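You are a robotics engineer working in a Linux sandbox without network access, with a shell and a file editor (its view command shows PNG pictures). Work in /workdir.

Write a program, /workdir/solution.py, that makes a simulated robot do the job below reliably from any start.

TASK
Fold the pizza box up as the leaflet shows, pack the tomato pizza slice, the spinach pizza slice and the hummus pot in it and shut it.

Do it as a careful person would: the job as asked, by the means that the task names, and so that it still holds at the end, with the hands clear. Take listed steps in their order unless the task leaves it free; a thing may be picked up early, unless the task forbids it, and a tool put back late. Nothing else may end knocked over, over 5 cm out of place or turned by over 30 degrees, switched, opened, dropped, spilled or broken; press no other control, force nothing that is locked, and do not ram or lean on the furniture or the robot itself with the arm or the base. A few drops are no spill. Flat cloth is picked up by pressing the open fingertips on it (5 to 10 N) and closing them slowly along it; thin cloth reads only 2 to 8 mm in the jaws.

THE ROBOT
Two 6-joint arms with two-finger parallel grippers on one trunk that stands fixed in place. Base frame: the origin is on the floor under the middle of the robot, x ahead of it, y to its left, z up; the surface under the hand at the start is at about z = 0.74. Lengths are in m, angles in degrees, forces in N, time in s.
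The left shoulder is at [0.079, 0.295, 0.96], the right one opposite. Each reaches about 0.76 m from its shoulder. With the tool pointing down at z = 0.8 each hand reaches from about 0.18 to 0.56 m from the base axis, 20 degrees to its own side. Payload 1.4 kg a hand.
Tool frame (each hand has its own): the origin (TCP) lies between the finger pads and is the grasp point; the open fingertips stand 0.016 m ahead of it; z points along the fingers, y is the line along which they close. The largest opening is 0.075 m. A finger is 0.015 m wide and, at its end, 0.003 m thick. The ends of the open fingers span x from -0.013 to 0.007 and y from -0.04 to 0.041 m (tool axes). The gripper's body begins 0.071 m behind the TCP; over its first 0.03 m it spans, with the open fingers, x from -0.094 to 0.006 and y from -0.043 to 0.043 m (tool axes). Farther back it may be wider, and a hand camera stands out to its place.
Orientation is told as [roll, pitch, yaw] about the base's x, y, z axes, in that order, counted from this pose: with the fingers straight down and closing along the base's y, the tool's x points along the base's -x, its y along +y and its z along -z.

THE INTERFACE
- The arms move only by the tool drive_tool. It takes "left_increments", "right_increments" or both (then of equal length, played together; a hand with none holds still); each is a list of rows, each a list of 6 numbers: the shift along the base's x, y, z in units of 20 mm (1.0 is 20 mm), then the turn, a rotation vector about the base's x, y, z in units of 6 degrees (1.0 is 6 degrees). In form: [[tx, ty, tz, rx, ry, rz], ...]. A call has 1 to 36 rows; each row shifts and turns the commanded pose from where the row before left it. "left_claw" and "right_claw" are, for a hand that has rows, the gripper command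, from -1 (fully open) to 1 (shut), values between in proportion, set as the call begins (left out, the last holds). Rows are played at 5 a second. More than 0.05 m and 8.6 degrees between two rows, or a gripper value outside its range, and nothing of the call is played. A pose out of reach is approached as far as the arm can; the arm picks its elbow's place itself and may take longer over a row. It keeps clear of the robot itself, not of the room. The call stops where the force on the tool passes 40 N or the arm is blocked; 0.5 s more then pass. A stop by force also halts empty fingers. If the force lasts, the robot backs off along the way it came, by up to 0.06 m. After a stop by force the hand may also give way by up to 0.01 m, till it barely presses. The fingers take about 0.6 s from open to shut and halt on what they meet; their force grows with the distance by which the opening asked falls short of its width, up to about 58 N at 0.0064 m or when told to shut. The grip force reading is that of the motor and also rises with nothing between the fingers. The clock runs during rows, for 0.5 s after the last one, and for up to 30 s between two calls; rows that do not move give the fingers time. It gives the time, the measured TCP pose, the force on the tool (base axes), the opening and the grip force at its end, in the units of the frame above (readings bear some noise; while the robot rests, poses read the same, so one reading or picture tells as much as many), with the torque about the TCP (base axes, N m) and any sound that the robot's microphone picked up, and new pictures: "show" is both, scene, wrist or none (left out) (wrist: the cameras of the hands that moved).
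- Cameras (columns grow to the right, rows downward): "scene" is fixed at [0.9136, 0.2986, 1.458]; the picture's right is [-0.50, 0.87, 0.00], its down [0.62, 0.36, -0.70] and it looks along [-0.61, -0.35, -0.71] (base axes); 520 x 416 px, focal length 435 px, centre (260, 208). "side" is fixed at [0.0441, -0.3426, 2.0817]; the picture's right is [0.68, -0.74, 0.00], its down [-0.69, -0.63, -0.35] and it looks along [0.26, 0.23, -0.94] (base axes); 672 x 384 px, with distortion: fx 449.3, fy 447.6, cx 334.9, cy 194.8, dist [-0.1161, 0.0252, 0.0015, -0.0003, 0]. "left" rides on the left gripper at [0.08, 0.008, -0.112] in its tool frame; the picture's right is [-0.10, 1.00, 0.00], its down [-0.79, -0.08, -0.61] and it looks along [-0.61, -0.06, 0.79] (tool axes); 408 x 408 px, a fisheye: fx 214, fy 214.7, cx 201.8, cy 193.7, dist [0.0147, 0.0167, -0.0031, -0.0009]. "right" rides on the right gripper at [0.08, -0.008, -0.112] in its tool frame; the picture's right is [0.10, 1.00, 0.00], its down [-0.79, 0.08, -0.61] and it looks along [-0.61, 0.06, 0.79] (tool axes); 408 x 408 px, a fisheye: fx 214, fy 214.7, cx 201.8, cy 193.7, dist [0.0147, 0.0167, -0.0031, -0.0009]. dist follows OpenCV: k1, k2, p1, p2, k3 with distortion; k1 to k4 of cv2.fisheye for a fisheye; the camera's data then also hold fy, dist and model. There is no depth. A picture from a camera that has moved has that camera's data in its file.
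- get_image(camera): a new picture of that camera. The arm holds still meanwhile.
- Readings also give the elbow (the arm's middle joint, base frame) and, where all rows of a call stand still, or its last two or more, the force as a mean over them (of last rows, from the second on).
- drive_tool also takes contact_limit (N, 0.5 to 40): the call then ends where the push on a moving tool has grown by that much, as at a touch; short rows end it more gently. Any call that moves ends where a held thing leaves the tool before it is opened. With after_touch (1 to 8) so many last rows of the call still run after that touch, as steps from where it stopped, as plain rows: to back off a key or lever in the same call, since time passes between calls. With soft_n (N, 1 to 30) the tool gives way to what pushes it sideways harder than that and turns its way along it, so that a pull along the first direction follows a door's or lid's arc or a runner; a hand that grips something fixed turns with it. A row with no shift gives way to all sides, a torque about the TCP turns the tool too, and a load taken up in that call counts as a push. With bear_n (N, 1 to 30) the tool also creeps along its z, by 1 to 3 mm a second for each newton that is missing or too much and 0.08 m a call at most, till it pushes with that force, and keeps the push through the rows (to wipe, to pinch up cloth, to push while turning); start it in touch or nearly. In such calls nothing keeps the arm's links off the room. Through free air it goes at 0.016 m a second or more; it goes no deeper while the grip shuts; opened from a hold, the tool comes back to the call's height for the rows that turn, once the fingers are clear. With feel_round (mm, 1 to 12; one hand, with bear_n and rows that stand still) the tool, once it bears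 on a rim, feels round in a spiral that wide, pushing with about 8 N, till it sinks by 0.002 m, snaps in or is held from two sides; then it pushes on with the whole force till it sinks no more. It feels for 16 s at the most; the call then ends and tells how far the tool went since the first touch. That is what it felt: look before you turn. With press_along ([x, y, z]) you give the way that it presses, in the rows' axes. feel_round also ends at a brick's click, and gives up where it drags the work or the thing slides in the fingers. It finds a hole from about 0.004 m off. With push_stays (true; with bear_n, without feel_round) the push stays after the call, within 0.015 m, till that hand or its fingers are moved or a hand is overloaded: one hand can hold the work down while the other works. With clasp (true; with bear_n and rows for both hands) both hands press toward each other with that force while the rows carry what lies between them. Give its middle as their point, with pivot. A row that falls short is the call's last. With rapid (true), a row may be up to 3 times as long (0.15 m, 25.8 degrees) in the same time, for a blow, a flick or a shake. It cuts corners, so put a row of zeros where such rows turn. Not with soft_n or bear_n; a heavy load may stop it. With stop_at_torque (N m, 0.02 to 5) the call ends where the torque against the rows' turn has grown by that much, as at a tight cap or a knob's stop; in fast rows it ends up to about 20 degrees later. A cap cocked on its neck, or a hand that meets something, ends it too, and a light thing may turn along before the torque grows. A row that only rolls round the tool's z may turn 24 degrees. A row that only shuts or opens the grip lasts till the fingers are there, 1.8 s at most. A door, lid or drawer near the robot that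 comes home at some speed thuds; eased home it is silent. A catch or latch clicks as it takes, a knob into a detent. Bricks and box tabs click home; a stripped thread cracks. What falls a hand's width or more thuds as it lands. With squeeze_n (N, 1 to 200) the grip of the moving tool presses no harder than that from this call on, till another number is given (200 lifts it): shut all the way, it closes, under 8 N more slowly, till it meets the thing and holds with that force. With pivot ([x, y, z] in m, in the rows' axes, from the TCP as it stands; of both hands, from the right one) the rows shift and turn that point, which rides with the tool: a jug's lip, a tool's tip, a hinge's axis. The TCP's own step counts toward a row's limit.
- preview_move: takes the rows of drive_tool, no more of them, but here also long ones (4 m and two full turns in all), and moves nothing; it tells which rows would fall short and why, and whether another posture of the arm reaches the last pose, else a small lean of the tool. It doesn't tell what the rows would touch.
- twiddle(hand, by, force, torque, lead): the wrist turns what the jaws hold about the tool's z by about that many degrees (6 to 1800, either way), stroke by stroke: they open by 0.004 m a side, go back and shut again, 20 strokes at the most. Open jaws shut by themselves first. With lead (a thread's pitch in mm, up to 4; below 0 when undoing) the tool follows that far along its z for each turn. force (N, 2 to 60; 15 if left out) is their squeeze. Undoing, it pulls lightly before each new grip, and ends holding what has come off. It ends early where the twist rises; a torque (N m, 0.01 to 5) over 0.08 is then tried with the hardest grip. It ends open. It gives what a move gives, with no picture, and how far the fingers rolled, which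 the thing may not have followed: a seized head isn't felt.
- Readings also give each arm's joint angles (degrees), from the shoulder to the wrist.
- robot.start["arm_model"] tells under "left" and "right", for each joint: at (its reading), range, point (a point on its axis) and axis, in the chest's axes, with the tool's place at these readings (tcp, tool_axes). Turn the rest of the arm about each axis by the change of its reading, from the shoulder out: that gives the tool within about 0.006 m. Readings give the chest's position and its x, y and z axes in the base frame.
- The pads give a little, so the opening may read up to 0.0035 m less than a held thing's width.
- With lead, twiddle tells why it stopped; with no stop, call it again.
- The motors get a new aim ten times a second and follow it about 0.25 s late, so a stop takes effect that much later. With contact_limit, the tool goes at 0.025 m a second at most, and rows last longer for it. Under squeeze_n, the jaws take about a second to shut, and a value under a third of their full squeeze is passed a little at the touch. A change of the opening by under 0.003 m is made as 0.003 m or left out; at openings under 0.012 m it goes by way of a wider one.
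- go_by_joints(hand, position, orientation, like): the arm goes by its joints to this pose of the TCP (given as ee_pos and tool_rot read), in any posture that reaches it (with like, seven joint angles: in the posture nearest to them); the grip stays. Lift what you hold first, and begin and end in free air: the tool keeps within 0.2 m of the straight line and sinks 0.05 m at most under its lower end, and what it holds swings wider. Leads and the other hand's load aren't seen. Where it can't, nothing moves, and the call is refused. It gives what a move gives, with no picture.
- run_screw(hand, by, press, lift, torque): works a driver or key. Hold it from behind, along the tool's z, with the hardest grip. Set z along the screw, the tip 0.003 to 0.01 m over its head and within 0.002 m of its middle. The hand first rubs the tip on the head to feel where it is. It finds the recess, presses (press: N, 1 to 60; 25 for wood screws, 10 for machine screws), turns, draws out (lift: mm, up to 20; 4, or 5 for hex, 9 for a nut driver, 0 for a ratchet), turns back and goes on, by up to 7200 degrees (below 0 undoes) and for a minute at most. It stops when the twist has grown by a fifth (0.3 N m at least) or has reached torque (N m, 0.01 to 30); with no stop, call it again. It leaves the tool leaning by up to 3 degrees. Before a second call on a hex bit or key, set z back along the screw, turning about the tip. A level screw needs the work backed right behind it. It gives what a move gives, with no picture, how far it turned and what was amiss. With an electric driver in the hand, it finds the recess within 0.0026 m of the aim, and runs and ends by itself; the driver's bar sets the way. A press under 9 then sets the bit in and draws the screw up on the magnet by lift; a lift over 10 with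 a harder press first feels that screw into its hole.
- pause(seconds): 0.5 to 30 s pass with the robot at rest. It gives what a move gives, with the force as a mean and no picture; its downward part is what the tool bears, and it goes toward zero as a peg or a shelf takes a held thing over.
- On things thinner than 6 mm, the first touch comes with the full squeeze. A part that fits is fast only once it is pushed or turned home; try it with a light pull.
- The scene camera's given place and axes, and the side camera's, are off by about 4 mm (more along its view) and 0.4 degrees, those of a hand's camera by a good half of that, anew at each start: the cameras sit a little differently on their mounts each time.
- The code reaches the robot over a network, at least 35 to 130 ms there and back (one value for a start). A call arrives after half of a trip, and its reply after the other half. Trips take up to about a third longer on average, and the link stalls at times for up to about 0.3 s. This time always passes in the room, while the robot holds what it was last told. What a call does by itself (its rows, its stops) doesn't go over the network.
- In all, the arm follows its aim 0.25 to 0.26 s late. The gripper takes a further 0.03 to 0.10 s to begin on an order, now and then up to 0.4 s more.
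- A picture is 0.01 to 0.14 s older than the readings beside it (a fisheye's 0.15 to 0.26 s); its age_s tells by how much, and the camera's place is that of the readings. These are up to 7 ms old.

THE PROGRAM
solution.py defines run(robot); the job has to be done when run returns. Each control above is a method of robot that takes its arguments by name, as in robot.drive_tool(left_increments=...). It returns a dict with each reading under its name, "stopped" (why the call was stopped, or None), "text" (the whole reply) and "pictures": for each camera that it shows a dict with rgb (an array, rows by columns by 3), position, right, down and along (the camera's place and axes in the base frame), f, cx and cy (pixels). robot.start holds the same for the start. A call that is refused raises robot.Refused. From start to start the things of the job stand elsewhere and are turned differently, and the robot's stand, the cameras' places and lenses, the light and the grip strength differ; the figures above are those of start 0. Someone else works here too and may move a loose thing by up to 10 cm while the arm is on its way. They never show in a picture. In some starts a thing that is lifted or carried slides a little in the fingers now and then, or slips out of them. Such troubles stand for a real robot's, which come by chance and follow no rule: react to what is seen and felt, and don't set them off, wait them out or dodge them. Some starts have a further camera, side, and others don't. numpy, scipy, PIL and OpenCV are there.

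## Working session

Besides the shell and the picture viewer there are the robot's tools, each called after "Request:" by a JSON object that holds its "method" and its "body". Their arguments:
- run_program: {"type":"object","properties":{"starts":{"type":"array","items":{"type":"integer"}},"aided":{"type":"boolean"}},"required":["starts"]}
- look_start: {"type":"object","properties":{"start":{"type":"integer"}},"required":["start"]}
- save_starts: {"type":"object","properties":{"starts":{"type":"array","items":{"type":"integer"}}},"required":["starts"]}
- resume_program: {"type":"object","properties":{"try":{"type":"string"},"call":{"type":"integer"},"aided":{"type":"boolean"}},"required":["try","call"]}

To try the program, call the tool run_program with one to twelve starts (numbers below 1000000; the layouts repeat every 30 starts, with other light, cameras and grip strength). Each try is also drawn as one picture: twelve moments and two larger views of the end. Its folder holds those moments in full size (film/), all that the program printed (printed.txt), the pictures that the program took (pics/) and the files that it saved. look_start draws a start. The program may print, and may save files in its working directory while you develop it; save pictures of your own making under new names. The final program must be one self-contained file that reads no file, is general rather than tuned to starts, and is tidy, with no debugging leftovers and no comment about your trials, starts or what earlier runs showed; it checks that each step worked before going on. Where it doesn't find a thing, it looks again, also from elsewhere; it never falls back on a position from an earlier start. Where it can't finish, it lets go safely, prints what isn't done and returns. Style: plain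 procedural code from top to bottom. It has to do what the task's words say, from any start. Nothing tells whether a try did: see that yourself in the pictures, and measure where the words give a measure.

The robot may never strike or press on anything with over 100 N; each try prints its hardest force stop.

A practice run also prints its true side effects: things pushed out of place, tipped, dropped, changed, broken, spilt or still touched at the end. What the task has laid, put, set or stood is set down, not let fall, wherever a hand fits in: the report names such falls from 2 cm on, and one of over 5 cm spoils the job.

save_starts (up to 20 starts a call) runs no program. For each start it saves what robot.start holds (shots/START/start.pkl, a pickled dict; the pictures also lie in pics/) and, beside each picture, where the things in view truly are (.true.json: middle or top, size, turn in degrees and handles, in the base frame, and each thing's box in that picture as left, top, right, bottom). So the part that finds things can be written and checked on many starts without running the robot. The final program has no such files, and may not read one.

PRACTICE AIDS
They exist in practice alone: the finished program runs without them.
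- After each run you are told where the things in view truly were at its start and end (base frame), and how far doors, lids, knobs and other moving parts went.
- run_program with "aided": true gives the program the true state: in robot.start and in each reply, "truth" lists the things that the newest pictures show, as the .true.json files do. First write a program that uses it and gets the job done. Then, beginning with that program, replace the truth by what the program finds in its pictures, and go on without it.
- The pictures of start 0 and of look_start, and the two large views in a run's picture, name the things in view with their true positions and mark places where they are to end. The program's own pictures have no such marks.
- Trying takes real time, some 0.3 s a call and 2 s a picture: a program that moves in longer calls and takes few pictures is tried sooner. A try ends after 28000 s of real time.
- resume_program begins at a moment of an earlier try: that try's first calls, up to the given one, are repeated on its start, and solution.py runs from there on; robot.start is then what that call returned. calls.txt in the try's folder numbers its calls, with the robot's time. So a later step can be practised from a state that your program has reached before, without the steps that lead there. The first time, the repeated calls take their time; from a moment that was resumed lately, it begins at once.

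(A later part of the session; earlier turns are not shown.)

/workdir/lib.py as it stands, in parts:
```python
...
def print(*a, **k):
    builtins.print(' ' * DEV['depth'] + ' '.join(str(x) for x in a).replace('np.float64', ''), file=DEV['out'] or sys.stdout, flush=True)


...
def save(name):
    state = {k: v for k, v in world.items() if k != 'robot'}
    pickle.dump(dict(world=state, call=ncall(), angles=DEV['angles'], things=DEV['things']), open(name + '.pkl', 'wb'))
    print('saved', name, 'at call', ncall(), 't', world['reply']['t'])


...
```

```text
truly, at the start (base frame, m): pizza box middle [0.397, -0.103, 0.741], turned -159.0 degrees; tomato pizza slice middle [0.259, 0.2, 0.748], turned 24.0 degrees; pizza box inside top [0.398, -0.104, 0.743], turned -159.0 degrees; spinach pizza slice middle [0.404, 0.176, 0.748], turned 72.0 degrees; hummus pot middle [0.589, 0.119, 0.75], turned 7.0 degrees; pan support middle [0.359, 0.294, 0.781], turned 90.0 degrees; pan support middle [0.403, 0.294, 0.781], turned 90.0 degrees; pan support middle [0.447, 0.294, 0.781], turned 90.0 degrees; drying block middle [0.425, 0.308, 0.752], turned -90.0 degrees; pan support middle [0.491, 0.294, 0.781], turned 90.0 degrees; pizza box right front ear middle [0.251, -0.043, 0.741], turned to -0.0 degrees (shut 90.0, open 0.0); pizza box inner wall middle [0.341, 0.049, 0.741], turned to 0.0 degrees (shut 90.0, open 0.0); small enamel disc middle [0.248, 0.39, 0.747], turned -90.0 degrees; pizza box right side middle [0.288, -0.143, 0.741], turned to 0.0 degrees (shut 90.0, open 0.0); pizza box wall top middle [0.35, 0.023, 0.741], turned to -0.0 degrees (shut 90.0, open 0.0); enamel ring middle [0.358, 0.427, 0.747], turned -90.0 degrees
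truly, at the end (base frame, m): pizza box inside top [0.366, -0.043, 0.743], turned -174.0 degrees; pan support middle [0.359, 0.294, 0.781], turned 90.0 degrees; pan support middle [0.403, 0.294, 0.781], turned 90.0 degrees; pan support middle [0.447, 0.294, 0.781], turned 90.0 degrees; pizza box right back ear middle [0.311, -0.127, 0.766], turned to 89.4 degrees (shut 90.0, open 0.0); drying block middle [0.425, 0.308, 0.752], turned -90.0 degrees; small enamel disc middle [0.248, 0.39, 0.747], turned -90.0 degrees; pan support middle [0.491, 0.294, 0.781], turned 90.0 degrees; pizza box back wall middle [0.375, -0.124, 0.766], turned to 87.6 degrees (shut 90.0, open 0.0); pizza box wall top middle [0.357, 0.036, 0.79], turned to 93.9 degrees (shut 90.0, open 0.0); enamel ring middle [0.358, 0.427, 0.747], turned -90.0 degrees; pizza box front wall middle [0.357, 0.04, 0.766], turned to 89.4 degrees (shut 90.0, open 0.0); pizza box inner wall middle [0.357, 0.033, 0.766], turned to 85.2 degrees (shut 90.0, open 0.0); pizza box right lid wing middle [0.28, -0.056, 0.768], turned to 91.9 degrees (shut 90.0, open 0.0); pizza box lid flap middle [0.358, 0.028, 0.764], turned to 84.9 degrees (shut 90.0, open 0.0); pizza box lid middle [0.366, -0.049, 0.787], turned to 94.7 degrees (shut 90.0, open 0.0)
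truly, parts that move: pizza box right front ear turns from 90 (shut) to 0 (open) degrees: -0 at the start, -65 to 160.7 on the way, 89.6 at the end; pizza box inner wall turns from 90 (shut) to 0 (open) degrees: 0 at the start, -0.3 to 110.2 on the way, 85.2 at the end; pizza box right side turns from 90 (shut) to 0 (open) degrees: 0 at the start, 0 to 157.1 on the way, 89.7 at the end; pizza box wall top turns from 90 (shut) to 0 (open) degrees: -0 at the start, -4.2 to 105.4 on the way, 93.9 at the end; pizza box right back ear turns from 90 (shut) to 0 (open) degrees: 0 at the start, -65 to 160.5 on the way, 89.4 at the end; pizza box right lid wing turns from 90 (shut) to 0 (open) degrees: 0 at the start, 0 to 164.5 on the way, 91.9 at the end; pizza box back wall turns from 90 (shut) to 0 (open) degrees: -0 at the start, -1.2 to 90.5 on the way, 87.6 at the end; pizza box front wall turns from 90 (shut) to 0 (open) degrees: -0 at the start, -3.1 to 90.6 on the way, 89.4 at the end

start 216: the program ran to its end; ended at 1945 s after 963 calls; force stops 0; side effects: none; picture: runs/125_start216/film.png
truly, at the start (base frame, m): pizza box middle [0.467, -0.195, 0.741], turned 163.0 degrees; tomato pizza slice middle [0.413, 0.104, 0.748], turned 150.0 degrees; pizza box inside top [0.466, -0.196, 0.743], turned 163.0 degrees; spinach pizza slice middle [0.582, 0.051, 0.748], turned -97.0 degrees; hummus pot middle [0.722, 0.125, 0.75], turned -52.0 degrees; pizza box right side middle [0.356, -0.16, 0.741], turned to 0.0 degrees (shut 90.0, open 0.0); pizza box right front ear middle [0.388, -0.058, 0.741], turned to -0.0 degrees (shut 90.0, open 0.0); pizza box right back ear middle [0.325, -0.262, 0.741], turned to 0.0 degrees (shut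 90.0, open 0.0); small flame crown middle [0.398, 0.362, 0.75], turned -90.0 degrees; burner body middle [0.563, 0.53, 0.788], turned -90.0 degrees; pizza box front wall middle [0.498, -0.093, 0.741], turned to -0.0 degrees (shut 90.0, open 0.0); pizza box wall top middle [0.506, -0.067, 0.741], turned to -0.0 degrees (shut 90.0, open 0.0); small enamel disc middle [0.398, 0.29, 0.747], turned -90.0 degrees; pizza box back wall middle [0.435, -0.296, 0.741], turned to -0.0 degrees (shut 90.0, open 0.0); pizza box inner wall middle [0.514, -0.04, 0.741], turned to -0.0 degrees (shut 90.0, open 0.0); enamel ring middle [0.508, 0.327, 0.747], turned -90.0 degrees
truly, at the end (base frame, m): small enamel disc middle [0.398, 0.29, 0.747], turned -90.0 degrees; small flame crown middle [0.398, 0.362, 0.75], turned -90.0 degrees; pan support middle [0.509, 0.194, 0.781], turned 90.0 degrees; pizza box back wall middle [0.418, -0.128, 0.766], turned to 87.6 degrees (shut 90.0, open 0.0); pizza box wall top middle [0.41, 0.033, 0.79], turned to 92.8 degrees (shut 90.0, open 0.0); pan support middle [0.553, 0.194, 0.781], turned 90.0 degrees; pizza box right lid wing middle [0.328, -0.054, 0.768], turned to 91.1 degrees (shut 90.0, open 0.0); pizza box front wall middle [0.41, 0.037, 0.766], turned to 89.4 degrees (shut 90.0, open 0.0); enamel ring middle [0.508, 0.327, 0.747], turned -90.0 degrees; pizza box right side middle [0.323, -0.05, 0.766], turned to 89.9 degrees (shut 90.0, open 0.0); pizza box inner wall middle [0.41, 0.03, 0.766], turned to 86.7 degrees (shut 90.0, open 0.0); pizza box lid middle [0.414, -0.052, 0.787], turned to 94.8 degrees (shut 90.0, open 0.0); pizza box lid flap middle [0.411, 0.025, 0.764], turned to 84.4 degrees (shut 90.0, open 0.0); pan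 support middle [0.597, 0.194, 0.781], turned 90.0 degrees; drying block middle [0.575, 0.208, 0.752], turned -90.0 degrees; pizza box left side middle [0.506, -0.04, 0.766], turned to 89.7 degrees (shut 90.0, open 0.0)
truly, parts that move: pizza box right side turns from 90 (shut) to 0 (open) degrees: 0 at the start, 0 to 149.6 on the way, 89.9 at the end; pizza box right front ear turns from 90 (shut) to 0 (open) degrees: -0 at the start, -38.4 to 160.8 on the way, 89.6 at the end; pizza box right back ear turns from 90 (shut) to 0 (open) degrees: 0 at the start, -38.3 to 160.2 on the way, 89.4 at the end; pizza box front wall turns from 90 (shut) to 0 (open) degrees: -0 at the start, -2.5 to 90.7 on the way, 89.4 at the end; pizza box wall top turns from 90 (shut) to 0 (open) degrees: -0 at the start, -4.1 to 101 on the way, 92.8 at the end; pizza box back wall turns from 90 (shut) to 0 (open) degrees: -0 at the start, -1.2 to 90.5 on the way, 87.6 at the end; pizza box inner wall turns from 90 (shut) to 0 (open) degrees: -0 at the start, -0.4 to 110 on the way, 86.7 at the end; pizza box right lid wing turns from 90 (shut) to 0 (open) degrees: 0 at the start, 0 to 162.8 on the way, 91.1 at the end

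start 217: the program ran to its end; ended at 2033 s after 1045 calls; force stops 0; side effects: none; picture: runs/125_start217/film.png
truly, at the start (base frame, m): pizza box middle [0.459, -0.171, 0.741], turned 160.0 degrees; tomato pizza slice middle [0.36, 0.145, 0.748], turned -29.0 degrees; pizza box inside top [0.458, -0.173, 0.743], turned 160.0 degrees; spinach pizza slice middle [0.687, 0.049, 0.748], turned 29.0 degrees; hummus pot middle [0.591, 0.056, 0.75], turned -96.0 degrees; pizza box right back ear middle [0.314, -0.232, 0.741], turned to 0.0 degrees (shut 90.0, open 0.0); pizza box right side middle [0.349, -0.132, 0.741], turned to 0.0 degrees (shut 90.0, open 0.0); pizza box back wall middle [0.423, -0.271, 0.741], turned to -0.0 degrees (shut 90.0, open 0.0); pan support middle [0.459, 0.144, 0.781], turned 90.0 degrees; pizza box right lid wing middle [0.288, -0.334, 0.741], turned to 0.0 degrees (shut 90.0, open 0.0); pizza box right front ear middle [0.385, -0.031, 0.741], turned to -0.0 degrees (shut 90.0, open 0.0); pizza box lid middle [0.389, -0.366, 0.741], turned to 0.0 degrees (shut 90.0, open 0.0); small enamel disc middle [0.348, 0.24, 0.747], turned -90.0 degrees; pizza box front wall middle [0.494, -0.071, 0.741], turned to -0.0 degrees (shut 90.0, open 0.0); pan support middle [0.503, 0.144, 0.781], turned 90.0 degrees; pizza box wall top middle [0.504, -0.045, 0.741], turned to -0.0 degrees (shut 90.0, open 0.0)
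truly, at the end (base frame, m): pizza box middle [0.367, -0.085, 0.741], turned -176.0 degrees; pizza box inside top [0.367, -0.087, 0.743], turned -176.0 degrees; small enamel disc middle [0.348, 0.24, 0.747], turned -90.0 degrees; small flame crown middle [0.348, 0.312, 0.75], turned -90.0 degrees; pizza box back wall middle [0.372, -0.168, 0.766], turned to 87.6 degrees (shut 90.0, open 0.0); pan support middle [0.459, 0.144, 0.781], turned 90.0 degrees; enamel ring middle [0.458, 0.277, 0.747], turned -90.0 degrees; pizza box lid middle [0.367, -0.092, 0.787], turned to 94.8 degrees (shut 90.0, open 0.0); pizza box right lid wing middle [0.281, -0.096, 0.768], turned to 92.2 degrees (shut 90.0, open 0.0); pan support middle [0.503, 0.144, 0.781], turned 90.0 degrees; pizza box right side middle [0.275, -0.091, 0.766], turned to 89.6 degrees (shut 90.0, open 0.0); pizza box wall top middle [0.361, -0.007, 0.79], turned to 92.2 degrees (shut 90.0, open 0.0); pan support middle [0.547, 0.144, 0.781], turned 90.0 degrees; drying block middle [0.525, 0.158, 0.752], turned -90.0 degrees; pizza box front wall middle [0.361, -0.004, 0.766], turned to 89.4 degrees (shut 90.0, open 0.0); pizza box left lid wing middle [0.454, -0.085, 0.768], turned to 88.7 degrees (shut 90.0, open 0.0)
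truly, parts that move: pizza box right back ear turns from 90 (shut) to 0 (open) degrees: 0 at the start, -68.2 to 160.7 on the way, 89.4 at the end; pizza box right side turns from 90 (shut) to 0 (open) degrees: 0 at the start, 0 to 158 on the way, 89.6 at the end; pizza box back wall turns from 90 (shut) to 0 (open) degrees: -0 at the start, -1.2 to 90.5 on the way, 87.6 at the end; pizza box right lid wing turns from 90 (shut) to 0 (open) degrees: 0 at the start, 0 to 165.1 on the way, 92.2 at the end; pizza box right front ear turns from 90 (shut) to 0 (open) degrees: -0 at the start, -68.2 to 160.7 on the way, 89.6 at the end; pizza box lid turns from 90 (shut) to 0 (open) degrees: 0 at the start, -0.6 to 94.8 on the way, 94.8 at the end; pizza box front wall turns from 90 (shut) to 0 (open) degrees: -0 at the start, -2.1 to 90.6 on the way, 89.4 at the end; pizza box wall top turns from 90 (shut) to 0 (open) degrees: -0 at the start, -4.1 to 98 on the way, 92.2 at the end

start 218: the program ran to its end; ended at 1981 s after 1019 calls; force stops 2, the hardest at 40 N; side effects: none; picture: runs/125_start218/film.png
truly, at the start (base frame, m): pizza box middle [0.424, -0.109, 0.741], turned -160.0 degrees; tomato pizza slice middle [0.349, 0.16, 0.748], turned -122.0 degrees; pizza box inside top [0.424, -0.111, 0.743], turned -160.0 degrees; spinach pizza slice middle [0.502, 0.089, 0.748], turned -116.0 degrees; hummus pot middle [0.645, 0.088, 0.75], turned -140.0 degrees; pizza box right front ear middle [0.277, -0.049, 0.741], turned to -0.0 degrees (shut 90.0, open 0.0); pizza box right side middle [0.315, -0.15, 0.741], turned to 0.0 degrees (shut 90.0, open 0.0); pan support middle [0.459, 0.194, 0.781], turned 90.0 degrees; pizza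 box front wall middle [0.386, -0.009, 0.741], turned to -0.0 degrees (shut 90.0, open 0.0); pizza box wall top middle [0.377, 0.017, 0.741], turned to -0.0 degrees (shut 90.0, open 0.0); pizza box inner wall middle [0.367, 0.042, 0.741], turned to 0.0 degrees (shut 90.0, open 0.0); small enamel disc middle [0.348, 0.29, 0.747], turned -90.0 degrees; pan support middle [0.503, 0.194, 0.781], turned 90.0 degrees; pizza box right back ear middle [0.352, -0.249, 0.741], turned to 0.0 degrees (shut 90.0, open 0.0); pan support middle [0.547, 0.194, 0.781], turned 90.0 degrees; pizza box back wall middle [0.461, -0.209, 0.741], turned to -0.0 degrees (shut 90.0, open 0.0)
truly, at the end (base frame, m): small enamel disc middle [0.348, 0.29, 0.747], turned -90.0 degrees; pan support middle [0.459, 0.194, 0.781], turned 90.0 degrees; small flame crown middle [0.348, 0.362, 0.75], turned -90.0 degrees; pizza box back wall middle [0.381, -0.127, 0.766], turned to 87.6 degrees (shut 90.0, open 0.0); pan support middle [0.503, 0.194, 0.781], turned 90.0 degrees; enamel ring middle [0.458, 0.327, 0.747], turned -90.0 degrees; pizza box wall top middle [0.361, 0.033, 0.79], turned to 93.8 degrees (shut 90.0, open 0.0); pizza box right lid wing middle [0.284, -0.061, 0.768], turned to 87.9 degrees (shut 90.0, open 0.0); pizza box lid middle [0.372, -0.052, 0.787], turned to 94.9 degrees (shut 90.0, open 0.0); pizza box right side middle [0.28, -0.057, 0.766], turned to 89.9 degrees (shut 90.0, open 0.0); pizza box front wall middle [0.361, 0.036, 0.766], turned to 89.4 degrees (shut 90.0, open 0.0); pizza box inner wall middle [0.362, 0.029, 0.766], turned to 85.4 degrees (shut 90.0, open 0.0); pan support middle [0.547, 0.194, 0.781], turned 90.0 degrees; pizza box lid flap middle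 [0.362, 0.024, 0.764], turned to 84.8 degrees (shut 90.0, open 0.0); drying block middle [0.525, 0.208, 0.752], turned -90.0 degrees; pan support middle [0.591, 0.194, 0.781], turned 90.0 degrees
truly, parts that move: pizza box right front ear turns from 90 (shut) to 0 (open) degrees: -0 at the start, -45.1 to 159.9 on the way, 89.6 at the end; pizza box right side turns from 90 (shut) to 0 (open) degrees: 0 at the start, 0 to 151 on the way, 89.9 at the end; pizza box front wall turns from 90 (shut) to 0 (open) degrees: -0 at the start, -2.3 to 90.7 on the way, 89.4 at the end; pizza box wall top turns from 90 (shut) to 0 (open) degrees: -0 at the start, -4.2 to 102.3 on the way, 93.8 at the end; pizza box inner wall turns from 90 (shut) to 0 (open) degrees: 0 at the start, 0 to 109.8 on the way, 85.4 at the end; pizza box right back ear turns from 90 (shut) to 0 (open) degrees: 0 at the start, -45.1 to 161.2 on the way, 89.4 at the end; pizza box back wall turns from 90 (shut) to 0 (open) degrees: -0 at the start, -1.2 to 90.5 on the way, 87.6 at the end; pizza box right lid wing turns from 90 (shut) to 0 (open) degrees: 0 at the start, 0 to 160 on the way, 87.9 at the end

start 219: the program ran to its end; ended at 1693 s after 877 calls; force stops 0; side effects: none; picture: runs/125_start219/film.png
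truly, at the start (base frame, m): pizza box middle [0.452, -0.178, 0.741], turned 169.0 degrees; tomato pizza slice middle [0.363, 0.098, 0.748], turned 111.0 degrees; pizza box inside top [0.451, -0.18, 0.743], turned 169.0 degrees; spinach pizza slice middle [0.496, 0.054, 0.748], turned -104.0 degrees; hummus pot middle [0.601, 0.039, 0.75], turned -9.0 degrees; pizza box right back ear middle [0.317, -0.259, 0.741], turned to 0.0 degrees (shut 90.0, open 0.0); pizza box right side middle [0.338, -0.155, 0.741], turned to 0.0 degrees (shut 90.0, open 0.0); pan support middle [0.459, 0.144, 0.781], turned 90.0 degrees; pizza box back wall middle [0.431, -0.283, 0.741], turned to -0.0 degrees (shut 90.0, open 0.0); small enamel disc middle [0.348, 0.24, 0.747], turned -90.0 degrees; pan support middle [0.503, 0.144, 0.781], turned 90.0 degrees; pizza box right lid wing middle [0.306, -0.364, 0.741], turned to 0.0 degrees (shut 90.0, open 0.0); pizza box right front ear middle [0.359, -0.05, 0.741], turned to -0.0 degrees (shut 90.0, open 0.0); pizza box lid middle [0.41, -0.382, 0.741], turned to 0.0 degrees (shut 90.0, open 0.0); pan support middle [0.547, 0.144, 0.781], turned 90.0 degrees; pizza box inner wall middle [0.484, -0.02, 0.741], turned to 0.0 degrees (shut 90.0, open 0.0)
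truly, at the end (base frame, m): small enamel disc middle [0.348, 0.24, 0.747], turned -90.0 degrees; small flame crown middle [0.348, 0.312, 0.75], turned -90.0 degrees; pizza box back wall middle [0.38, -0.135, 0.766], turned to 87.6 degrees (shut 90.0, open 0.0); pan support middle [0.46, 0.145, 0.782], turned 92.0 degrees; enamel ring middle [0.458, 0.277, 0.747], turned -90.0 degrees; pizza box right lid wing middle [0.281, -0.074, 0.768], turned to 90.5 degrees (shut 90.0, open 0.0); pizza box right side middle [0.276, -0.07, 0.766], turned to 89.6 degrees (shut 90.0, open 0.0); pizza box lid middle [0.367, -0.061, 0.787], turned to 94.8 degrees (shut 90.0, open 0.0); pan support middle [0.504, 0.145, 0.781], turned 93.0 degrees; pizza box wall top middle [0.352, 0.024, 0.791], turned to 89.3 degrees (shut 90.0, open 0.0); pizza box front wall middle [0.352, 0.027, 0.766], turned to 89.4 degrees (shut 90.0, open 0.0); pizza box inner wall middle [0.353, 0.02, 0.766], turned to 89.9 degrees (shut 90.0, open 0.0); pizza box lid flap middle [0.354, 0.015, 0.764], turned to 84.8 degrees (shut 90.0, open 0.0); pan support middle [0.547, 0.144, 0.781], turned 90.0 degrees; drying block middle [0.525, 0.158, 0.752], turned -90.0 degrees; pizza box left lid wing middle [0.453, -0.043, 0.768], turned to 89.0 degrees (shut 90.0, open 0.0)
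truly, parts that move: pizza box right back ear turns from 90 (shut) to 0 (open) degrees: 0 at the start, -21.1 to 160.3 on the way, 89.4 at the end; pizza box right side turns from 90 (shut) to 0 (open) degrees: 0 at the start, 0 to 144.2 on the way, 89.6 at the end; pizza box back wall turns from 90 (shut) to 0 (open) degrees: -0 at the start, -1.2 to 90.5 on the way, 87.6 at the end; pizza box right lid wing turns from 90 (shut) to 0 (open) degrees: 0 at the start, 0 to 163.3 on the way, 90.5 at the end; pizza box right front ear turns from 90 (shut) to 0 (open) degrees: -0 at the start, -21.2 to 159.5 on the way, 89.6 at the end; pizza box lid turns from 90 (shut) to 0 (open) degrees: 0 at the start, -0.3 to 94.8 on the way, 94.8 at the end; pizza box inner wall turns from 90 (shut) to 0 (open) degrees: 0 at the start, -0.1 to 109.3 on the way, 89.9 at the end; pizza box lid flap turns from 90 (shut) to 0 (open) degrees: 0 at the start, 0 to 102.7 on the way, 84.8 at the end

start 220: the program ran to its end; ended at 1871 s after 973 calls; force stops 1, the hardest at 40 N; side effects: none; picture: runs/125_start220/film.png
truly, at the start (base frame, m): pizza box middle [0.498, -0.061, 0.741], turned -175.0 degrees; tomato pizza slice middle [0.418, 0.335, 0.748], turned -42.0 degrees; pizza box inside top [0.498, -0.063, 0.743], turned -175.0 degrees; spinach pizza slice middle [0.636, 0.198, 0.748], turned 4.0 degrees; hummus pot middle [0.441, 0.216, 0.75], turned -133.0 degrees; pizza box right side middle [0.382, -0.07, 0.741], turned to 0.0 degrees (shut 90.0, open 0.0); pizza box right back ear middle [0.391, -0.176, 0.741], turned to 0.0 degrees (shut 90.0, open 0.0); pizza box right front ear middle [0.374, 0.037, 0.741], turned to -0.0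 degrees (shut 90.0, open 0.0); pizza box back wall middle [0.507, -0.167, 0.741], turned to -0.0 degrees (shut 90.0, open 0.0); pizza box right lid wing middle [0.41, -0.279, 0.741], turned to 0.0 degrees (shut 90.0, open 0.0); pizza box front wall middle [0.489, 0.045, 0.741], turned to -0.0 degrees (shut 90.0, open 0.0); pizza box wall top middle [0.487, 0.073, 0.741], turned to -0.0 degrees (shut 90.0, open 0.0); small flame crown middle [0.398, 0.512, 0.75], turned -90.0 degrees; small enamel disc middle [0.398, 0.44, 0.747], turned -90.0 degrees; pizza box inner wall middle [0.485, 0.1, 0.741], turned to 0.0 degrees (shut 90.0, open 0.0); pizza box lid middle [0.515, -0.267, 0.741], turned to 0.0 degrees (shut 90.0, open 0.0)
truly, at the end (base frame, m): pizza box back wall middle [0.425, -0.13, 0.766], turned to 87.6 degrees (shut 90.0, open 0.0); pizza box right lid wing middle [0.333, -0.058, 0.768], turned to 91.0 degrees (shut 90.0, open 0.0); pan support middle [0.509, 0.344, 0.781], turned 90.0 degrees; pizza box right side middle [0.328, -0.053, 0.766], turned to 89.8 degrees (shut 90.0, open 0.0); pizza box wall top middle [0.414, 0.031, 0.79], turned to 93.2 degrees (shut 90.0, open 0.0); small enamel disc middle [0.398, 0.44, 0.747], turned -90.0 degrees; pizza box lid middle [0.42, -0.054, 0.787], turned to 94.8 degrees (shut 90.0, open 0.0); pizza box front wall middle [0.414, 0.034, 0.766], turned to 89.4 degrees (shut 90.0, open 0.0); pizza box inner wall middle [0.415, 0.027, 0.766], turned to 86.0 degrees (shut 90.0, open 0.0); pizza box lid flap middle [0.415, 0.023, 0.764], turned to 84.8 degrees (shut 90.0, open 0.0); pan support middle [0.553, 0.344, 0.781], turned 90.0 degrees; small flame crown middle [0.398, 0.512, 0.75], turned -90.0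 degrees; pan support middle [0.597, 0.344, 0.781], turned 90.0 degrees; drying block middle [0.575, 0.358, 0.752], turned -90.0 degrees; pizza box left side middle [0.511, -0.041, 0.766], turned to 89.7 degrees (shut 90.0, open 0.0); enamel ring middle [0.508, 0.477, 0.747], turned -90.0 degrees
truly, parts that move: pizza box right side turns from 90 (shut) to 0 (open) degrees: 0 at the start, 0 to 148.9 on the way, 89.8 at the end; pizza box right back ear turns from 90 (shut) to 0 (open) degrees: 0 at the start, -36.8 to 160.6 on the way, 89.4 at the end; pizza box right front ear turns from 90 (shut) to 0 (open) degrees: -0 at the start, -36.9 to 160 on the way, 89.6 at the end; pizza box back wall turns from 90 (shut) to 0 (open) degrees: -0 at the start, -0.4 to 90.5 on the way, 87.6 at the end; pizza box right lid wing turns from 90 (shut) to 0 (open) degrees: 0 at the start, 0 to 162.2 on the way, 91 at the end; pizza box front wall turns from 90 (shut) to 0 (open) degrees: -0 at the start, -4.3 to 91.2 on the way, 89.4 at the end; pizza box wall top turns from 90 (shut) to 0 (open) degrees: -0 at the start, -4 to 97.6 on the way, 93.2 at the end; pizza box inner wall turns from 90 (shut) to 0 (open) degrees: 0 at the start, 0 to 109.9 on the way, 86 at the end

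start 221: the program ran to its end; ended at 1598 s after 839 calls; force stops 1, the hardest at 40 N; side effects: none; picture: runs/125_start221/film.png
truly, at the start (base frame, m): pizza box middle [0.367, -0.184, 0.741], turned -171.0 degrees; tomato pizza slice middle [0.42, 0.155, 0.748], turned -94.0 degrees; pizza box inside top [0.367, -0.186, 0.743], turned -171.0 degrees; spinach pizza slice middle [0.541, 0.013, 0.748], turned 45.0 degrees; hummus pot middle [0.601, 0.128, 0.75], turned -99.0 degrees; small flame crown middle [0.298, 0.412, 0.75], turned -90.0 degrees; pizza box right side middle [0.252, -0.203, 0.741], turned to 0.0 degrees (shut 90.0, open 0.0); pizza box right front ear middle [0.235, -0.096, 0.741], turned to -0.0 degrees (shut 90.0, open 0.0); small enamel disc middle [0.298, 0.34, 0.747], turned -90.0 degrees; pizza box front wall middle [0.35, -0.079, 0.741], turned to -0.0 degrees (shut 90.0, open 0.0); pizza box wall top middle [0.345, -0.052, 0.741], turned to -0.0 degrees (shut 90.0, open 0.0); enamel ring middle [0.408, 0.377, 0.747], turned -90.0 degrees; pizza box inner wall middle [0.341, -0.025, 0.741], turned to 0.0 degrees (shut 90.0, open 0.0); pan support middle [0.409, 0.244, 0.781], turned 90.0 degrees; pizza box right back ear middle [0.269, -0.307, 0.741], turned to 0.0 degrees (shut 90.0, open 0.0); pizza box back wall middle [0.383, -0.289, 0.741], turned to -0.0 degrees (shut 90.0, open 0.0)
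truly, at the end (base frame, m): pan support middle [0.409, 0.244, 0.78], turned 90.0 degrees; pan support middle [0.453, 0.245, 0.781], turned 90.0 degrees; small enamel disc middle [0.298, 0.34, 0.747], turned -90.0 degrees; pan support middle [0.497, 0.244, 0.781], turned 90.0 degrees; pizza box back wall middle [0.386, -0.124, 0.766], turned to 87.6 degrees (shut 90.0, open 0.0); enamel ring middle [0.408, 0.377, 0.747], turned -90.0 degrees; drying block middle [0.475, 0.258, 0.752], turned -90.0 degrees; small flame crown middle [0.298, 0.412, 0.75], turned -90.0 degrees; pizza box wall top middle [0.369, 0.036, 0.79], turned to 91.5 degrees (shut 90.0, open 0.0); pan support middle [0.541, 0.244, 0.781], turned 90.0 degrees; pizza box front wall middle [0.368, 0.039, 0.766], turned to 89.4 degrees (shut 90.0, open 0.0); pizza box right lid wing middle [0.291, -0.056, 0.768], turned to 89.0 degrees (shut 90.0, open 0.0); pizza box lid middle [0.378, -0.049, 0.787], turned to 94.9 degrees (shut 90.0, open 0.0); pizza box inner wall middle [0.369, 0.032, 0.766], turned to 87.7 degrees (shut 90.0, open 0.0); pizza box right side middle [0.286, -0.052, 0.766], turned to 89.6 degrees (shut 90.0, open 0.0); pizza box lid flap middle [0.37, 0.028, 0.764], turned to 84.8 degrees (shut 90.0, open 0.0)
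truly, parts that move: pizza box right side turns from 90 (shut) to 0 (open) degrees: 0 at the start, 0 to 150.4 on the way, 89.6 at the end; pizza box right front ear turns from 90 (shut) to 0 (open) degrees: -0 at the start, -42.3 to 161 on the way, 89.6 at the end; pizza box front wall turns from 90 (shut) to 0 (open) degrees: -0 at the start, -2.1 to 90.7 on the way, 89.4 at the end; pizza box wall top turns from 90 (shut) to 0 (open) degrees: -0 at the start, -4 to 98.1 on the way, 91.5 at the end; pizza box inner wall turns from 90 (shut) to 0 (open) degrees: 0 at the start, -0.1 to 110.1 on the way, 87.7 at the end; pizza box right back ear turns from 90 (shut) to 0 (open) degrees: 0 at the start, -42.2 to 160.9 on the way, 89.5 at the end; pizza box back wall turns from 90 (shut) to 0 (open) degrees: -0 at the start, -1.2 to 90.5 on the way, 87.6 at the end; pizza box right lid wing turns from 90 (shut) to 0 (open) degrees: 0 at the start, 0 to 161.3 on the way, 89 at the end

start 222: the program ran to its end; ended at 1673 s after 864 calls; force stops 0; side effects: none; picture: runs/125_start222/film.png
truly, at the start (base frame, m): pizza box middle [0.511, -0.161, 0.741], turned 159.0 degrees; tomato pizza slice middle [0.342, 0.173, 0.748], turned 49.0 degrees; pizza box inside top [0.511, -0.162, 0.743], turned 159.0 degrees; spinach pizza slice middle [0.495, 0.155, 0.748], turned -18.0 degrees; hummus pot middle [0.624, 0.238, 0.75], turned -23.0 degrees; pizza box right side middle [0.403, -0.119, 0.741], turned to 0.0 degrees (shut 90.0, open 0.0); small flame crown middle [0.298, 0.462, 0.75], turned -90.0 degrees; pizza box right back ear middle [0.365, -0.218, 0.741], turned to 0.0 degrees (shut 90.0, open 0.0); small enamel disc middle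 [0.298, 0.39, 0.747], turned -90.0 degrees; pizza box right front ear middle [0.441, -0.019, 0.741], turned to -0.0 degrees (shut 90.0, open 0.0); enamel ring middle [0.408, 0.427, 0.747], turned -90.0 degrees; pan support middle [0.409, 0.294, 0.781], turned 90.0 degrees; pizza box right lid wing middle [0.337, -0.319, 0.741], turned to 0.0 degrees (shut 90.0, open 0.0); pizza box back wall middle [0.473, -0.26, 0.741], turned to -0.0 degrees (shut 90.0, open 0.0); pan support middle [0.453, 0.294, 0.781], turned 90.0 degrees; pizza box front wall middle [0.549, -0.061, 0.741], turned to -0.0 degrees (shut 90.0, open 0.0)
truly, at the end (base frame, m): pan support middle [0.409, 0.294, 0.781], turned 90.0 degrees; pan support middle [0.453, 0.294, 0.781], turned 90.0 degrees; small enamel disc middle [0.298, 0.39, 0.747], turned -90.0 degrees; pizza box wall top middle [0.396, 0.07, 0.79], turned to 92.1 degrees (shut 90.0, open 0.0); pan support middle [0.497, 0.294, 0.781], turned 90.0 degrees; pizza box front wall middle [0.395, 0.074, 0.766], turned to 89.4 degrees (shut 90.0, open 0.0); drying block middle [0.475, 0.308, 0.752], turned -90.0 degrees; pizza box inner wall middle [0.396, 0.066, 0.766], turned to 87.1 degrees (shut 90.0, open 0.0); pizza box lid flap middle [0.396, 0.062, 0.764], turned to 85.0 degrees (shut 90.0, open 0.0); pizza box back wall middle [0.406, -0.091, 0.766], turned to 87.6 degrees (shut 90.0, open 0.0); enamel ring middle [0.408, 0.427, 0.747], turned -90.0 degrees; pan support middle [0.541, 0.294, 0.781], turned 90.0 degrees; small flame crown middle [0.298, 0.462, 0.75], turned -90.0 degrees; pizza box right lid wing middle [0.314, -0.018, 0.768], turned to 91.4 degrees (shut 90.0, open 0.0); pizza box right side middle [0.309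, -0.014, 0.766], turned to 89.7 degrees (shut 90.0, open 0.0); pizza box lid middle [0.401, -0.015, 0.787], turned to 94.7 degrees (shut 90.0, open 0.0)
truly, parts that move: pizza box right side turns from 90 (shut) to 0 (open) degrees: 0 at the start, 0 to 147.4 on the way, 89.7 at the end; pizza box right back ear turns from 90 (shut) to 0 (open) degrees: 0 at the start, -29.9 to 160.8 on the way, 89.4 at the end; pizza box right front ear turns from 90 (shut) to 0 (open) degrees: -0 at the start, -29.9 to 160.8 on the way, 89.6 at the end; pizza box right lid wing turns from 90 (shut) to 0 (open) degrees: 0 at the start, 0 to 161.3 on the way, 91.4 at the end; pizza box back wall turns from 90 (shut) to 0 (open) degrees: -0 at the start, -0.7 to 90.5 on the way, 87.6 at the end; pizza box front wall turns from 90 (shut) to 0 (open) degrees: -0 at the start, -5.1 to 91 on the way, 89.4 at the end; pizza box lid turns from 90 (shut) to 0 (open) degrees: 0 at the start, -0.7 to 94.7 on the way, 94.7 at the end; pizza box lid flap turns from 90 (shut) to 0 (open) degrees: 0 at the start, 0 to 134.2 on the way, 85 at the end

start 223: the program ran to its end; ended at 2156 s after 1055 calls; force stops 1, the hardest at 40 N; side effects: none; picture: runs/125_start223/film.png
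truly, at the start (base frame, m): pizza box middle [0.488, -0.26, 0.741], turned -171.0 degrees; tomato pizza slice middle [0.54, 0.026, 0.748], turned 126.0 degrees; pizza box inside top [0.488, -0.262, 0.743], turned -171.0 degrees; spinach pizza slice middle [0.686, -0.092, 0.748], turned -175.0 degrees; hummus pot middle [0.653, 0.013, 0.75], turned 77.0 degrees; pan support middle [0.509, 0.194, 0.781], turned 90.0 degrees; pizza box right front ear middle [0.356, -0.172, 0.741], turned to -0.0 degrees (shut 90.0, open 0.0); pizza box right side middle [0.373, -0.278, 0.741], turned to 0.0 degrees (shut 90.0, open 0.0); small enamel disc middle [0.398, 0.29, 0.747], turned -90.0 degrees; pan support middle [0.553, 0.194, 0.781], turned 90.0 degrees; pizza box front wall middle [0.471, -0.155, 0.741], turned to -0.0 degrees (shut 90.0, open 0.0); pizza box right back ear middle [0.39, -0.383, 0.741], turned to 0.0 degrees (shut 90.0, open 0.0); pizza box inner wall middle [0.462, -0.1, 0.741], turned to 0.0 degrees (shut 90.0, open 0.0); pizza box wall top middle [0.466, -0.127, 0.741], turned to -0.0 degrees (shut 90.0, open 0.0); pan support middle [0.597, 0.194, 0.781], turned 90.0 degrees; drying block middle [0.575, 0.208, 0.752], turned -90.0 degrees
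truly, at the end (base frame, m): small enamel disc middle [0.398, 0.29, 0.747], turned -90.0 degrees; small flame crown middle [0.398, 0.362, 0.75], turned -90.0 degrees; pan support middle [0.509, 0.194, 0.781], turned 90.0 degrees; pizza box back wall middle [0.408, -0.132, 0.766], turned to 87.9 degrees (shut 90.0, open 0.0); pizza box wall top middle [0.411, 0.029, 0.791], turned to 90.5 degrees (shut 90.0, open 0.0); pan support middle [0.553, 0.194, 0.781], turned 90.0 degrees; pizza box right lid wing middle [0.324, -0.053, 0.768], turned to 95.0 degrees (shut 90.0, open 0.0); enamel ring middle [0.508, 0.327, 0.747], turned -90.0 degrees; pizza box front wall middle [0.411, 0.032, 0.766], turned to 89.4 degrees (shut 90.0, open 0.0); pizza box lid middle [0.409, -0.057, 0.787], turned to 94.5 degrees (shut 90.0, open 0.0); pizza box right side middle [0.318, -0.048, 0.766], turned to 89.9 degrees (shut 90.0, open 0.0); pizza box inner wall middle [0.41, 0.025, 0.766], turned to 88.6 degrees (shut 90.0, open 0.0); pizza box lid flap middle [0.41, 0.02, 0.764], turned to 85.3 degrees (shut 90.0, open 0.0); pan support middle [0.597, 0.194, 0.781], turned 90.0 degrees; drying block middle [0.575, 0.208, 0.752], turned -90.0 degrees; pizza box left lid wing middle [0.496, -0.056, 0.768], turned to 91.4 degrees (shut 90.0, open 0.0)
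truly, parts that move: pizza box right front ear turns from 90 (shut) to 0 (open) degrees: -0 at the start, -41.1 to 161.2 on the way, 89.6 at the end; pizza box right side turns from 90 (shut) to 0 (open) degrees: 0 at the start, 0 to 149.8 on the way, 89.9 at the end; pizza box front wall turns from 90 (shut) to 0 (open) degrees: -0 at the start, -2.8 to 90.7 on the way, 89.4 at the end; pizza box right back ear turns from 90 (shut) to 0 (open) degrees: 0 at the start, -41 to 160.7 on the way, 89.5 at the end; pizza box inner wall turns from 90 (shut) to 0 (open) degrees: 0 at the start, 0 to 109.9 on the way, 88.6 at the end; pizza box wall top turns from 90 (shut) to 0 (open) degrees: -0 at the start, -4.2 to 98.1 on the way, 90.5 at the end; pizza box back wall turns from 90 (shut) to 0 (open) degrees: -0 at the start, -1.2 to 90.5 on the way, 87.9 at the end; pizza box right lid wing turns from 90 (shut) to 0 (open) degrees: 0 at the start, 0 to 168.2 on the way, 95 at the end
```

```bash
cd /workdir && cmp solution.py tmp/final124.py && echo same; for d in runs/125_start*; do echo "$d printed: $(wc -c < $d/printed.txt) pics: $(ls $d/pics/*.png | wc -l)"; done
python3 - <<'E'
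import glob
from PIL import Image, ImageDraw
ds=sorted(glob.glob('runs/125_start*'))
M=Image.new('RGB',(408*4,408*3))
for i,d in enumerate(ds):
    f=sorted(glob.glob(d+'/pics/*_left.png'))[-5]
    im=Image.open(f).convert('RGB'); ImageDraw.Draw(im).text((4,4),d[-3:],fill=(255,255,0))
    M.paste(im,((i%4)*408,(i//4)*408))
M.save('tmp/m125.png')
E
```

```text
same
runs/125_start212 printed: 0 pics: 140
runs/125_start213 printed: 0 pics: 107
runs/125_start214 printed: 0 pics: 149
runs/125_start215 printed: 0 pics: 106
runs/125_start216 printed: 0 pics: 148
runs/125_start217 printed: 0 pics: 167
runs/125_start218 printed: 0 pics: 164
runs/125_start219 printed: 0 pics: 131
runs/125_start220 printed: 0 pics: 165
runs/125_start221 printed: 0 pics: 123
runs/125_start222 printed: 0 pics: 124
runs/125_start223 printed: 0 pics: 173
```

View /workdir/tmp/m125.png

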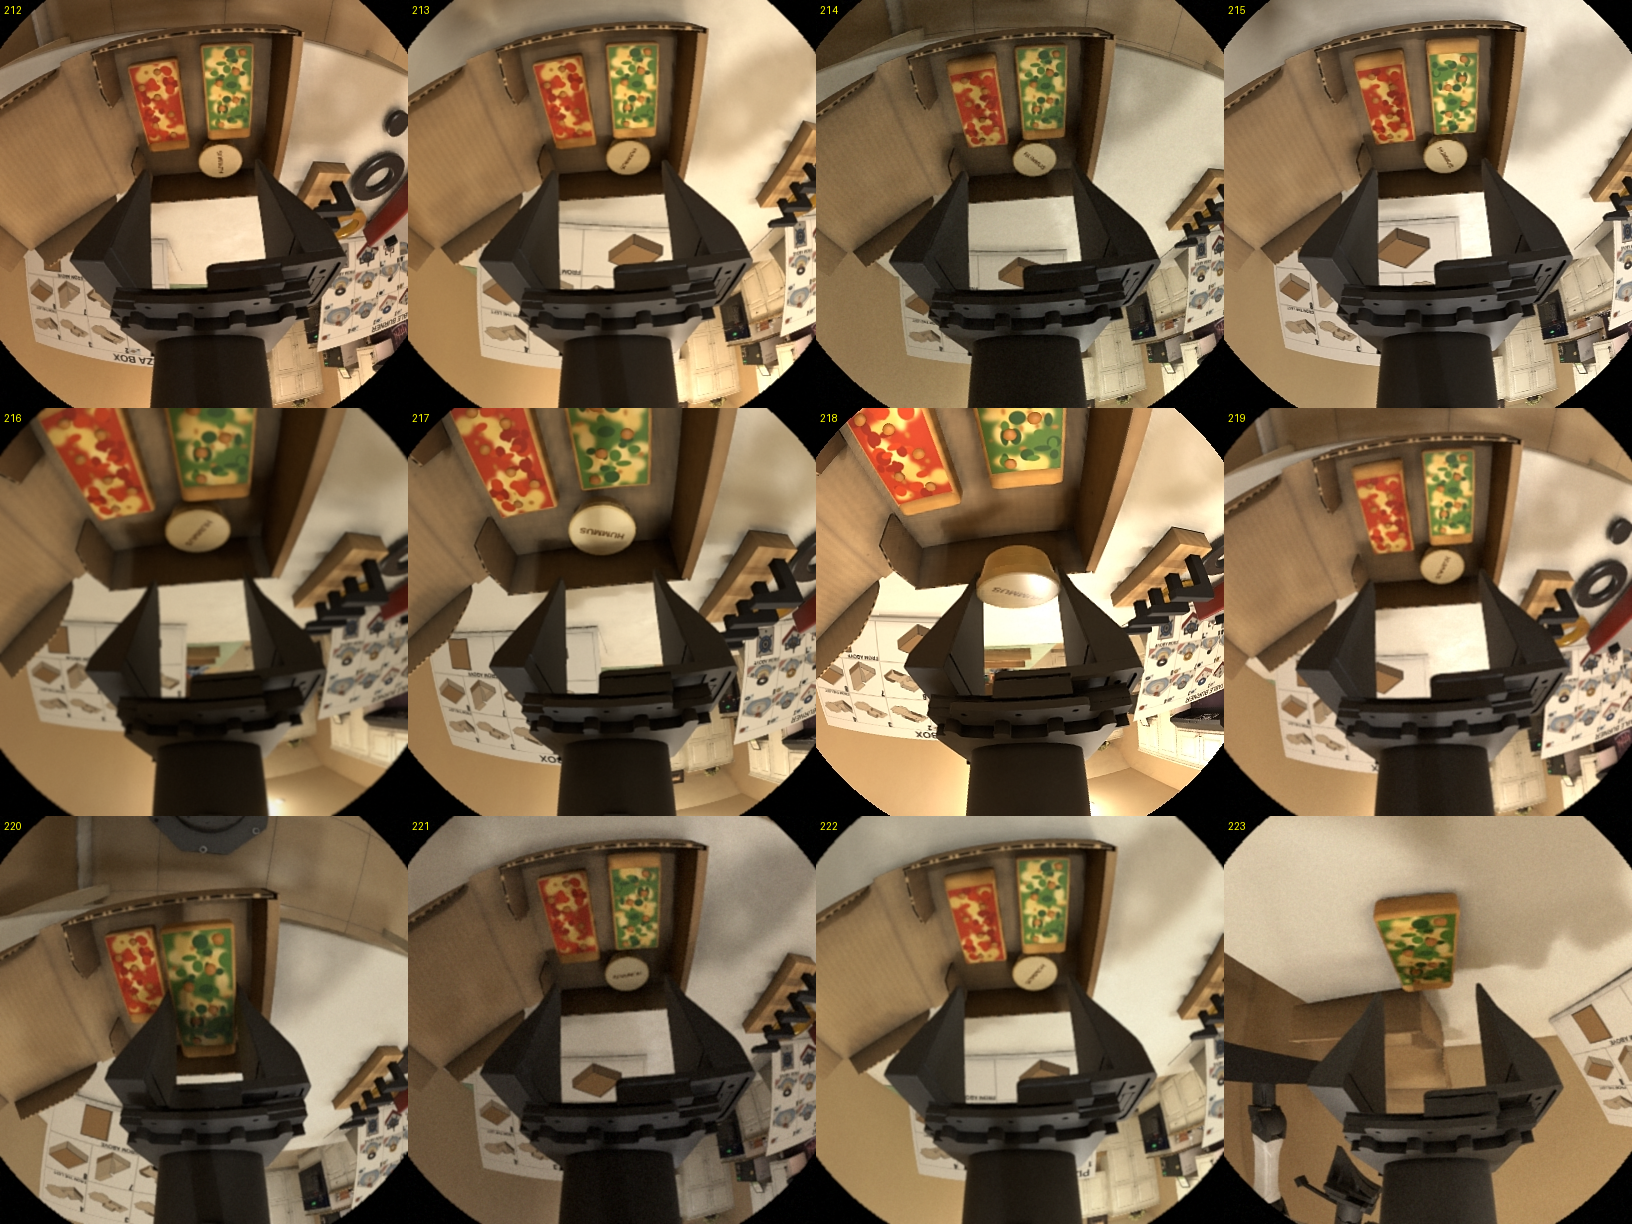

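```bash
cd /workdir && python3 - <<'E'
import glob,os
from PIL import Image, ImageDraw
M=Image.new('RGB',(408*4,408*3))
for j,s in enumerate((218,220,223)):
    d=f'runs/125_start{s}'
    print([os.path.basename(f) for f in sorted(glob.glob(d+'/pics/*.png'))[-22:]])
    for i,f in enumerate(sorted(glob.glob(d+'/pics/*_left.png'))[-4:]):
        im=Image.open(f).convert('RGB'); ImageDraw.Draw(im).text((4,4),f'{s} '+os.path.basename(f),fill=(255,255,0))
        M.paste(im,(i*408,j*408))
M.save('tmp/m125b.png')
E
```

```text
['903_scene.png', '904_side.png', '906_left.png', '908_left.png', '917_left.png', '920_left.png', '934_left.png', '936_left.png', '960_left.png', '963_right.png', '970_right.png', '971_scene.png', '972_side.png', '974_right.png', '980_right.png', '981_scene.png', '982_side.png', '984_right.png', '995_right.png', '996_scene.png', '997_side.png', '999_left.png']
['866_left.png', '878_left.png', '880_left.png', '883_left.png', '895_left.png', '897_left.png', '899_left.png', '903_left.png', '906_left.png', '918_left.png', '921_right.png', '931_right.png', '932_scene.png', '933_side.png', '935_right.png', '946_right.png', '947_scene.png', '948_side.png', '950_left.png', '953_right.png', '979_left.png', '995_left.png']
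['870_right.png', '873_right.png', '884_right.png', '887_right.png', '891_right.png', '907_right.png', '910_right.png', '912_right.png', '924_right.png', '927_left.png', '929_left.png', '944_left.png', '947_left.png', '951_left.png', '955_left.png', '971_left.png', '974_right.png', '986_right.png', '987_scene.png', '988_side.png', '993_left.png', '996_left.png']
```

View /workdir/tmp/m125b.png

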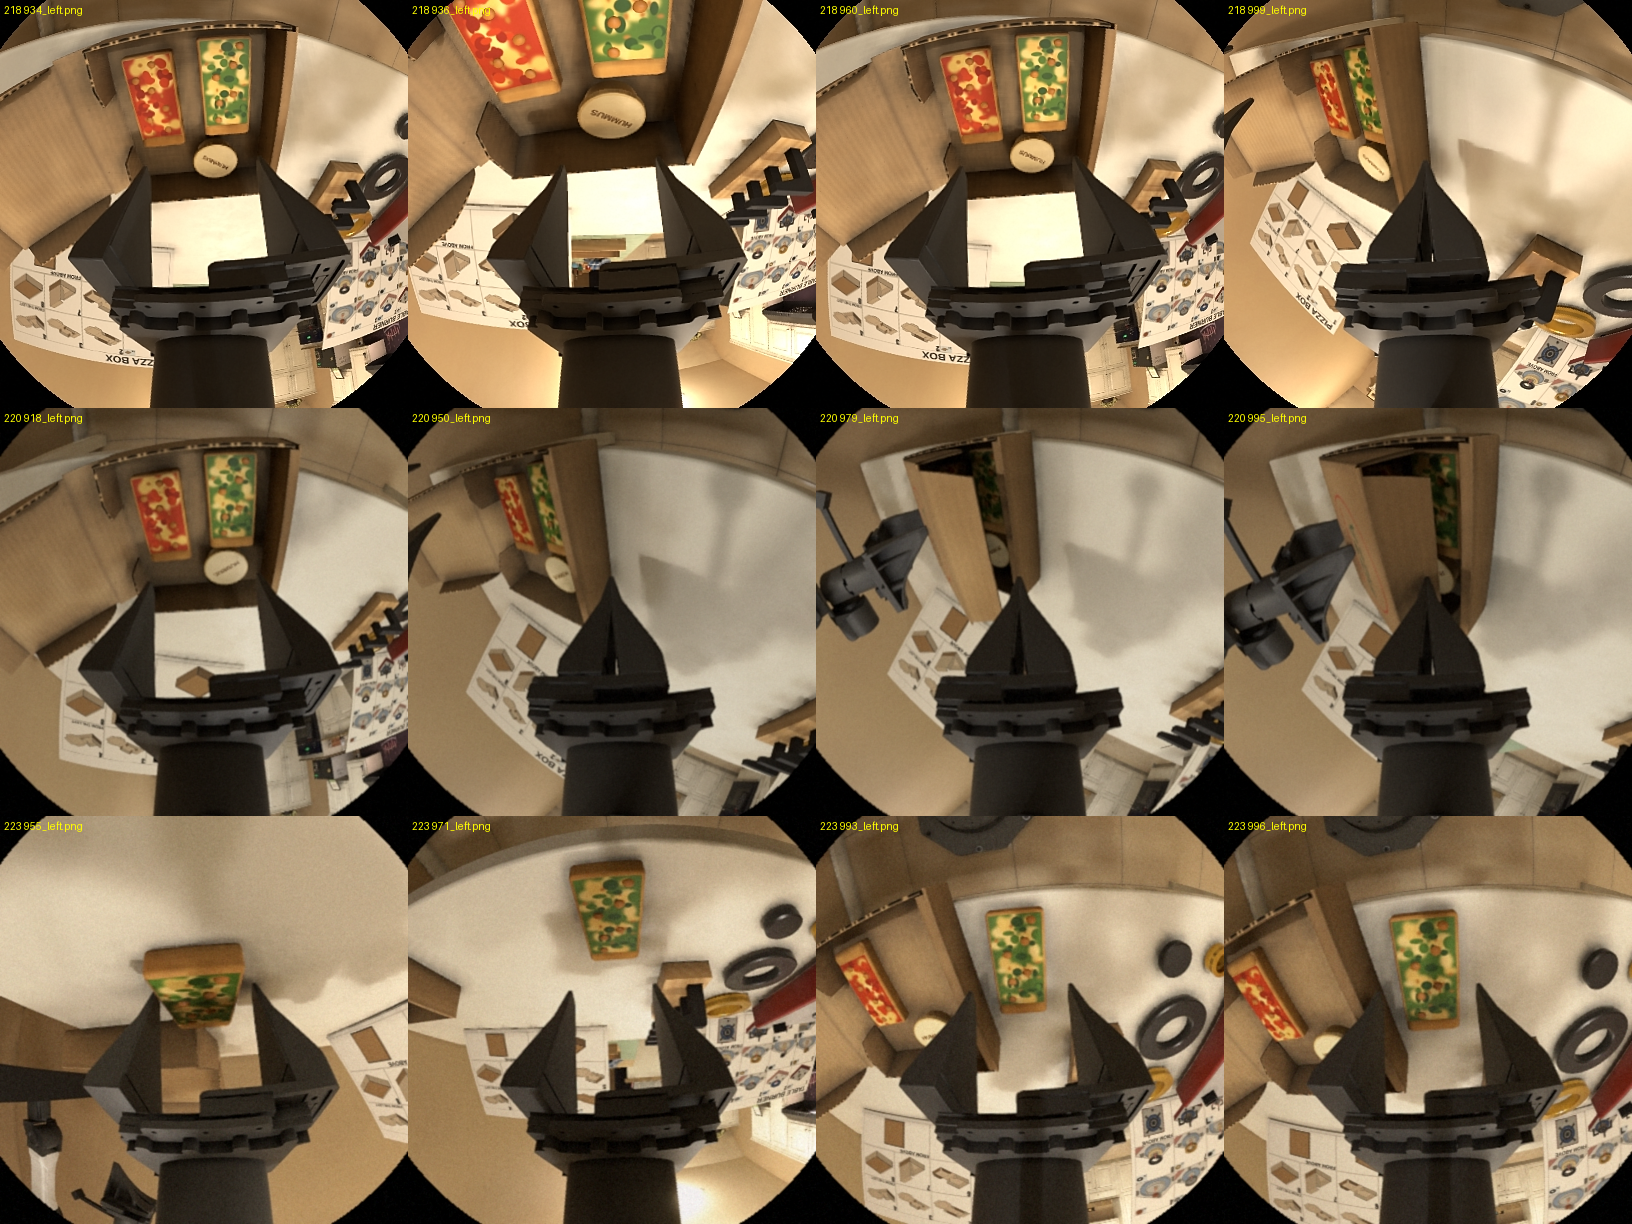

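```bash
cd /workdir && python3 - <<'E'
import glob,os
from PIL import Image, ImageDraw
M=Image.new('RGB',(408*4,408*2))
key=lambda f:int(os.path.basename(f).split('_')[0])
d='runs/125_start223'
for i,f in enumerate(sorted(glob.glob(d+'/pics/*_left.png'),key=key)[-8:]):
    im=Image.open(f).convert('RGB'); ImageDraw.Draw(im).text((4,4),os.path.basename(f),fill=(255,255,0))
    M.paste(im,((i%4)*408,(i//4)*408))
M.save('tmp/m125c.png')
E
```

```text
(no output)
```

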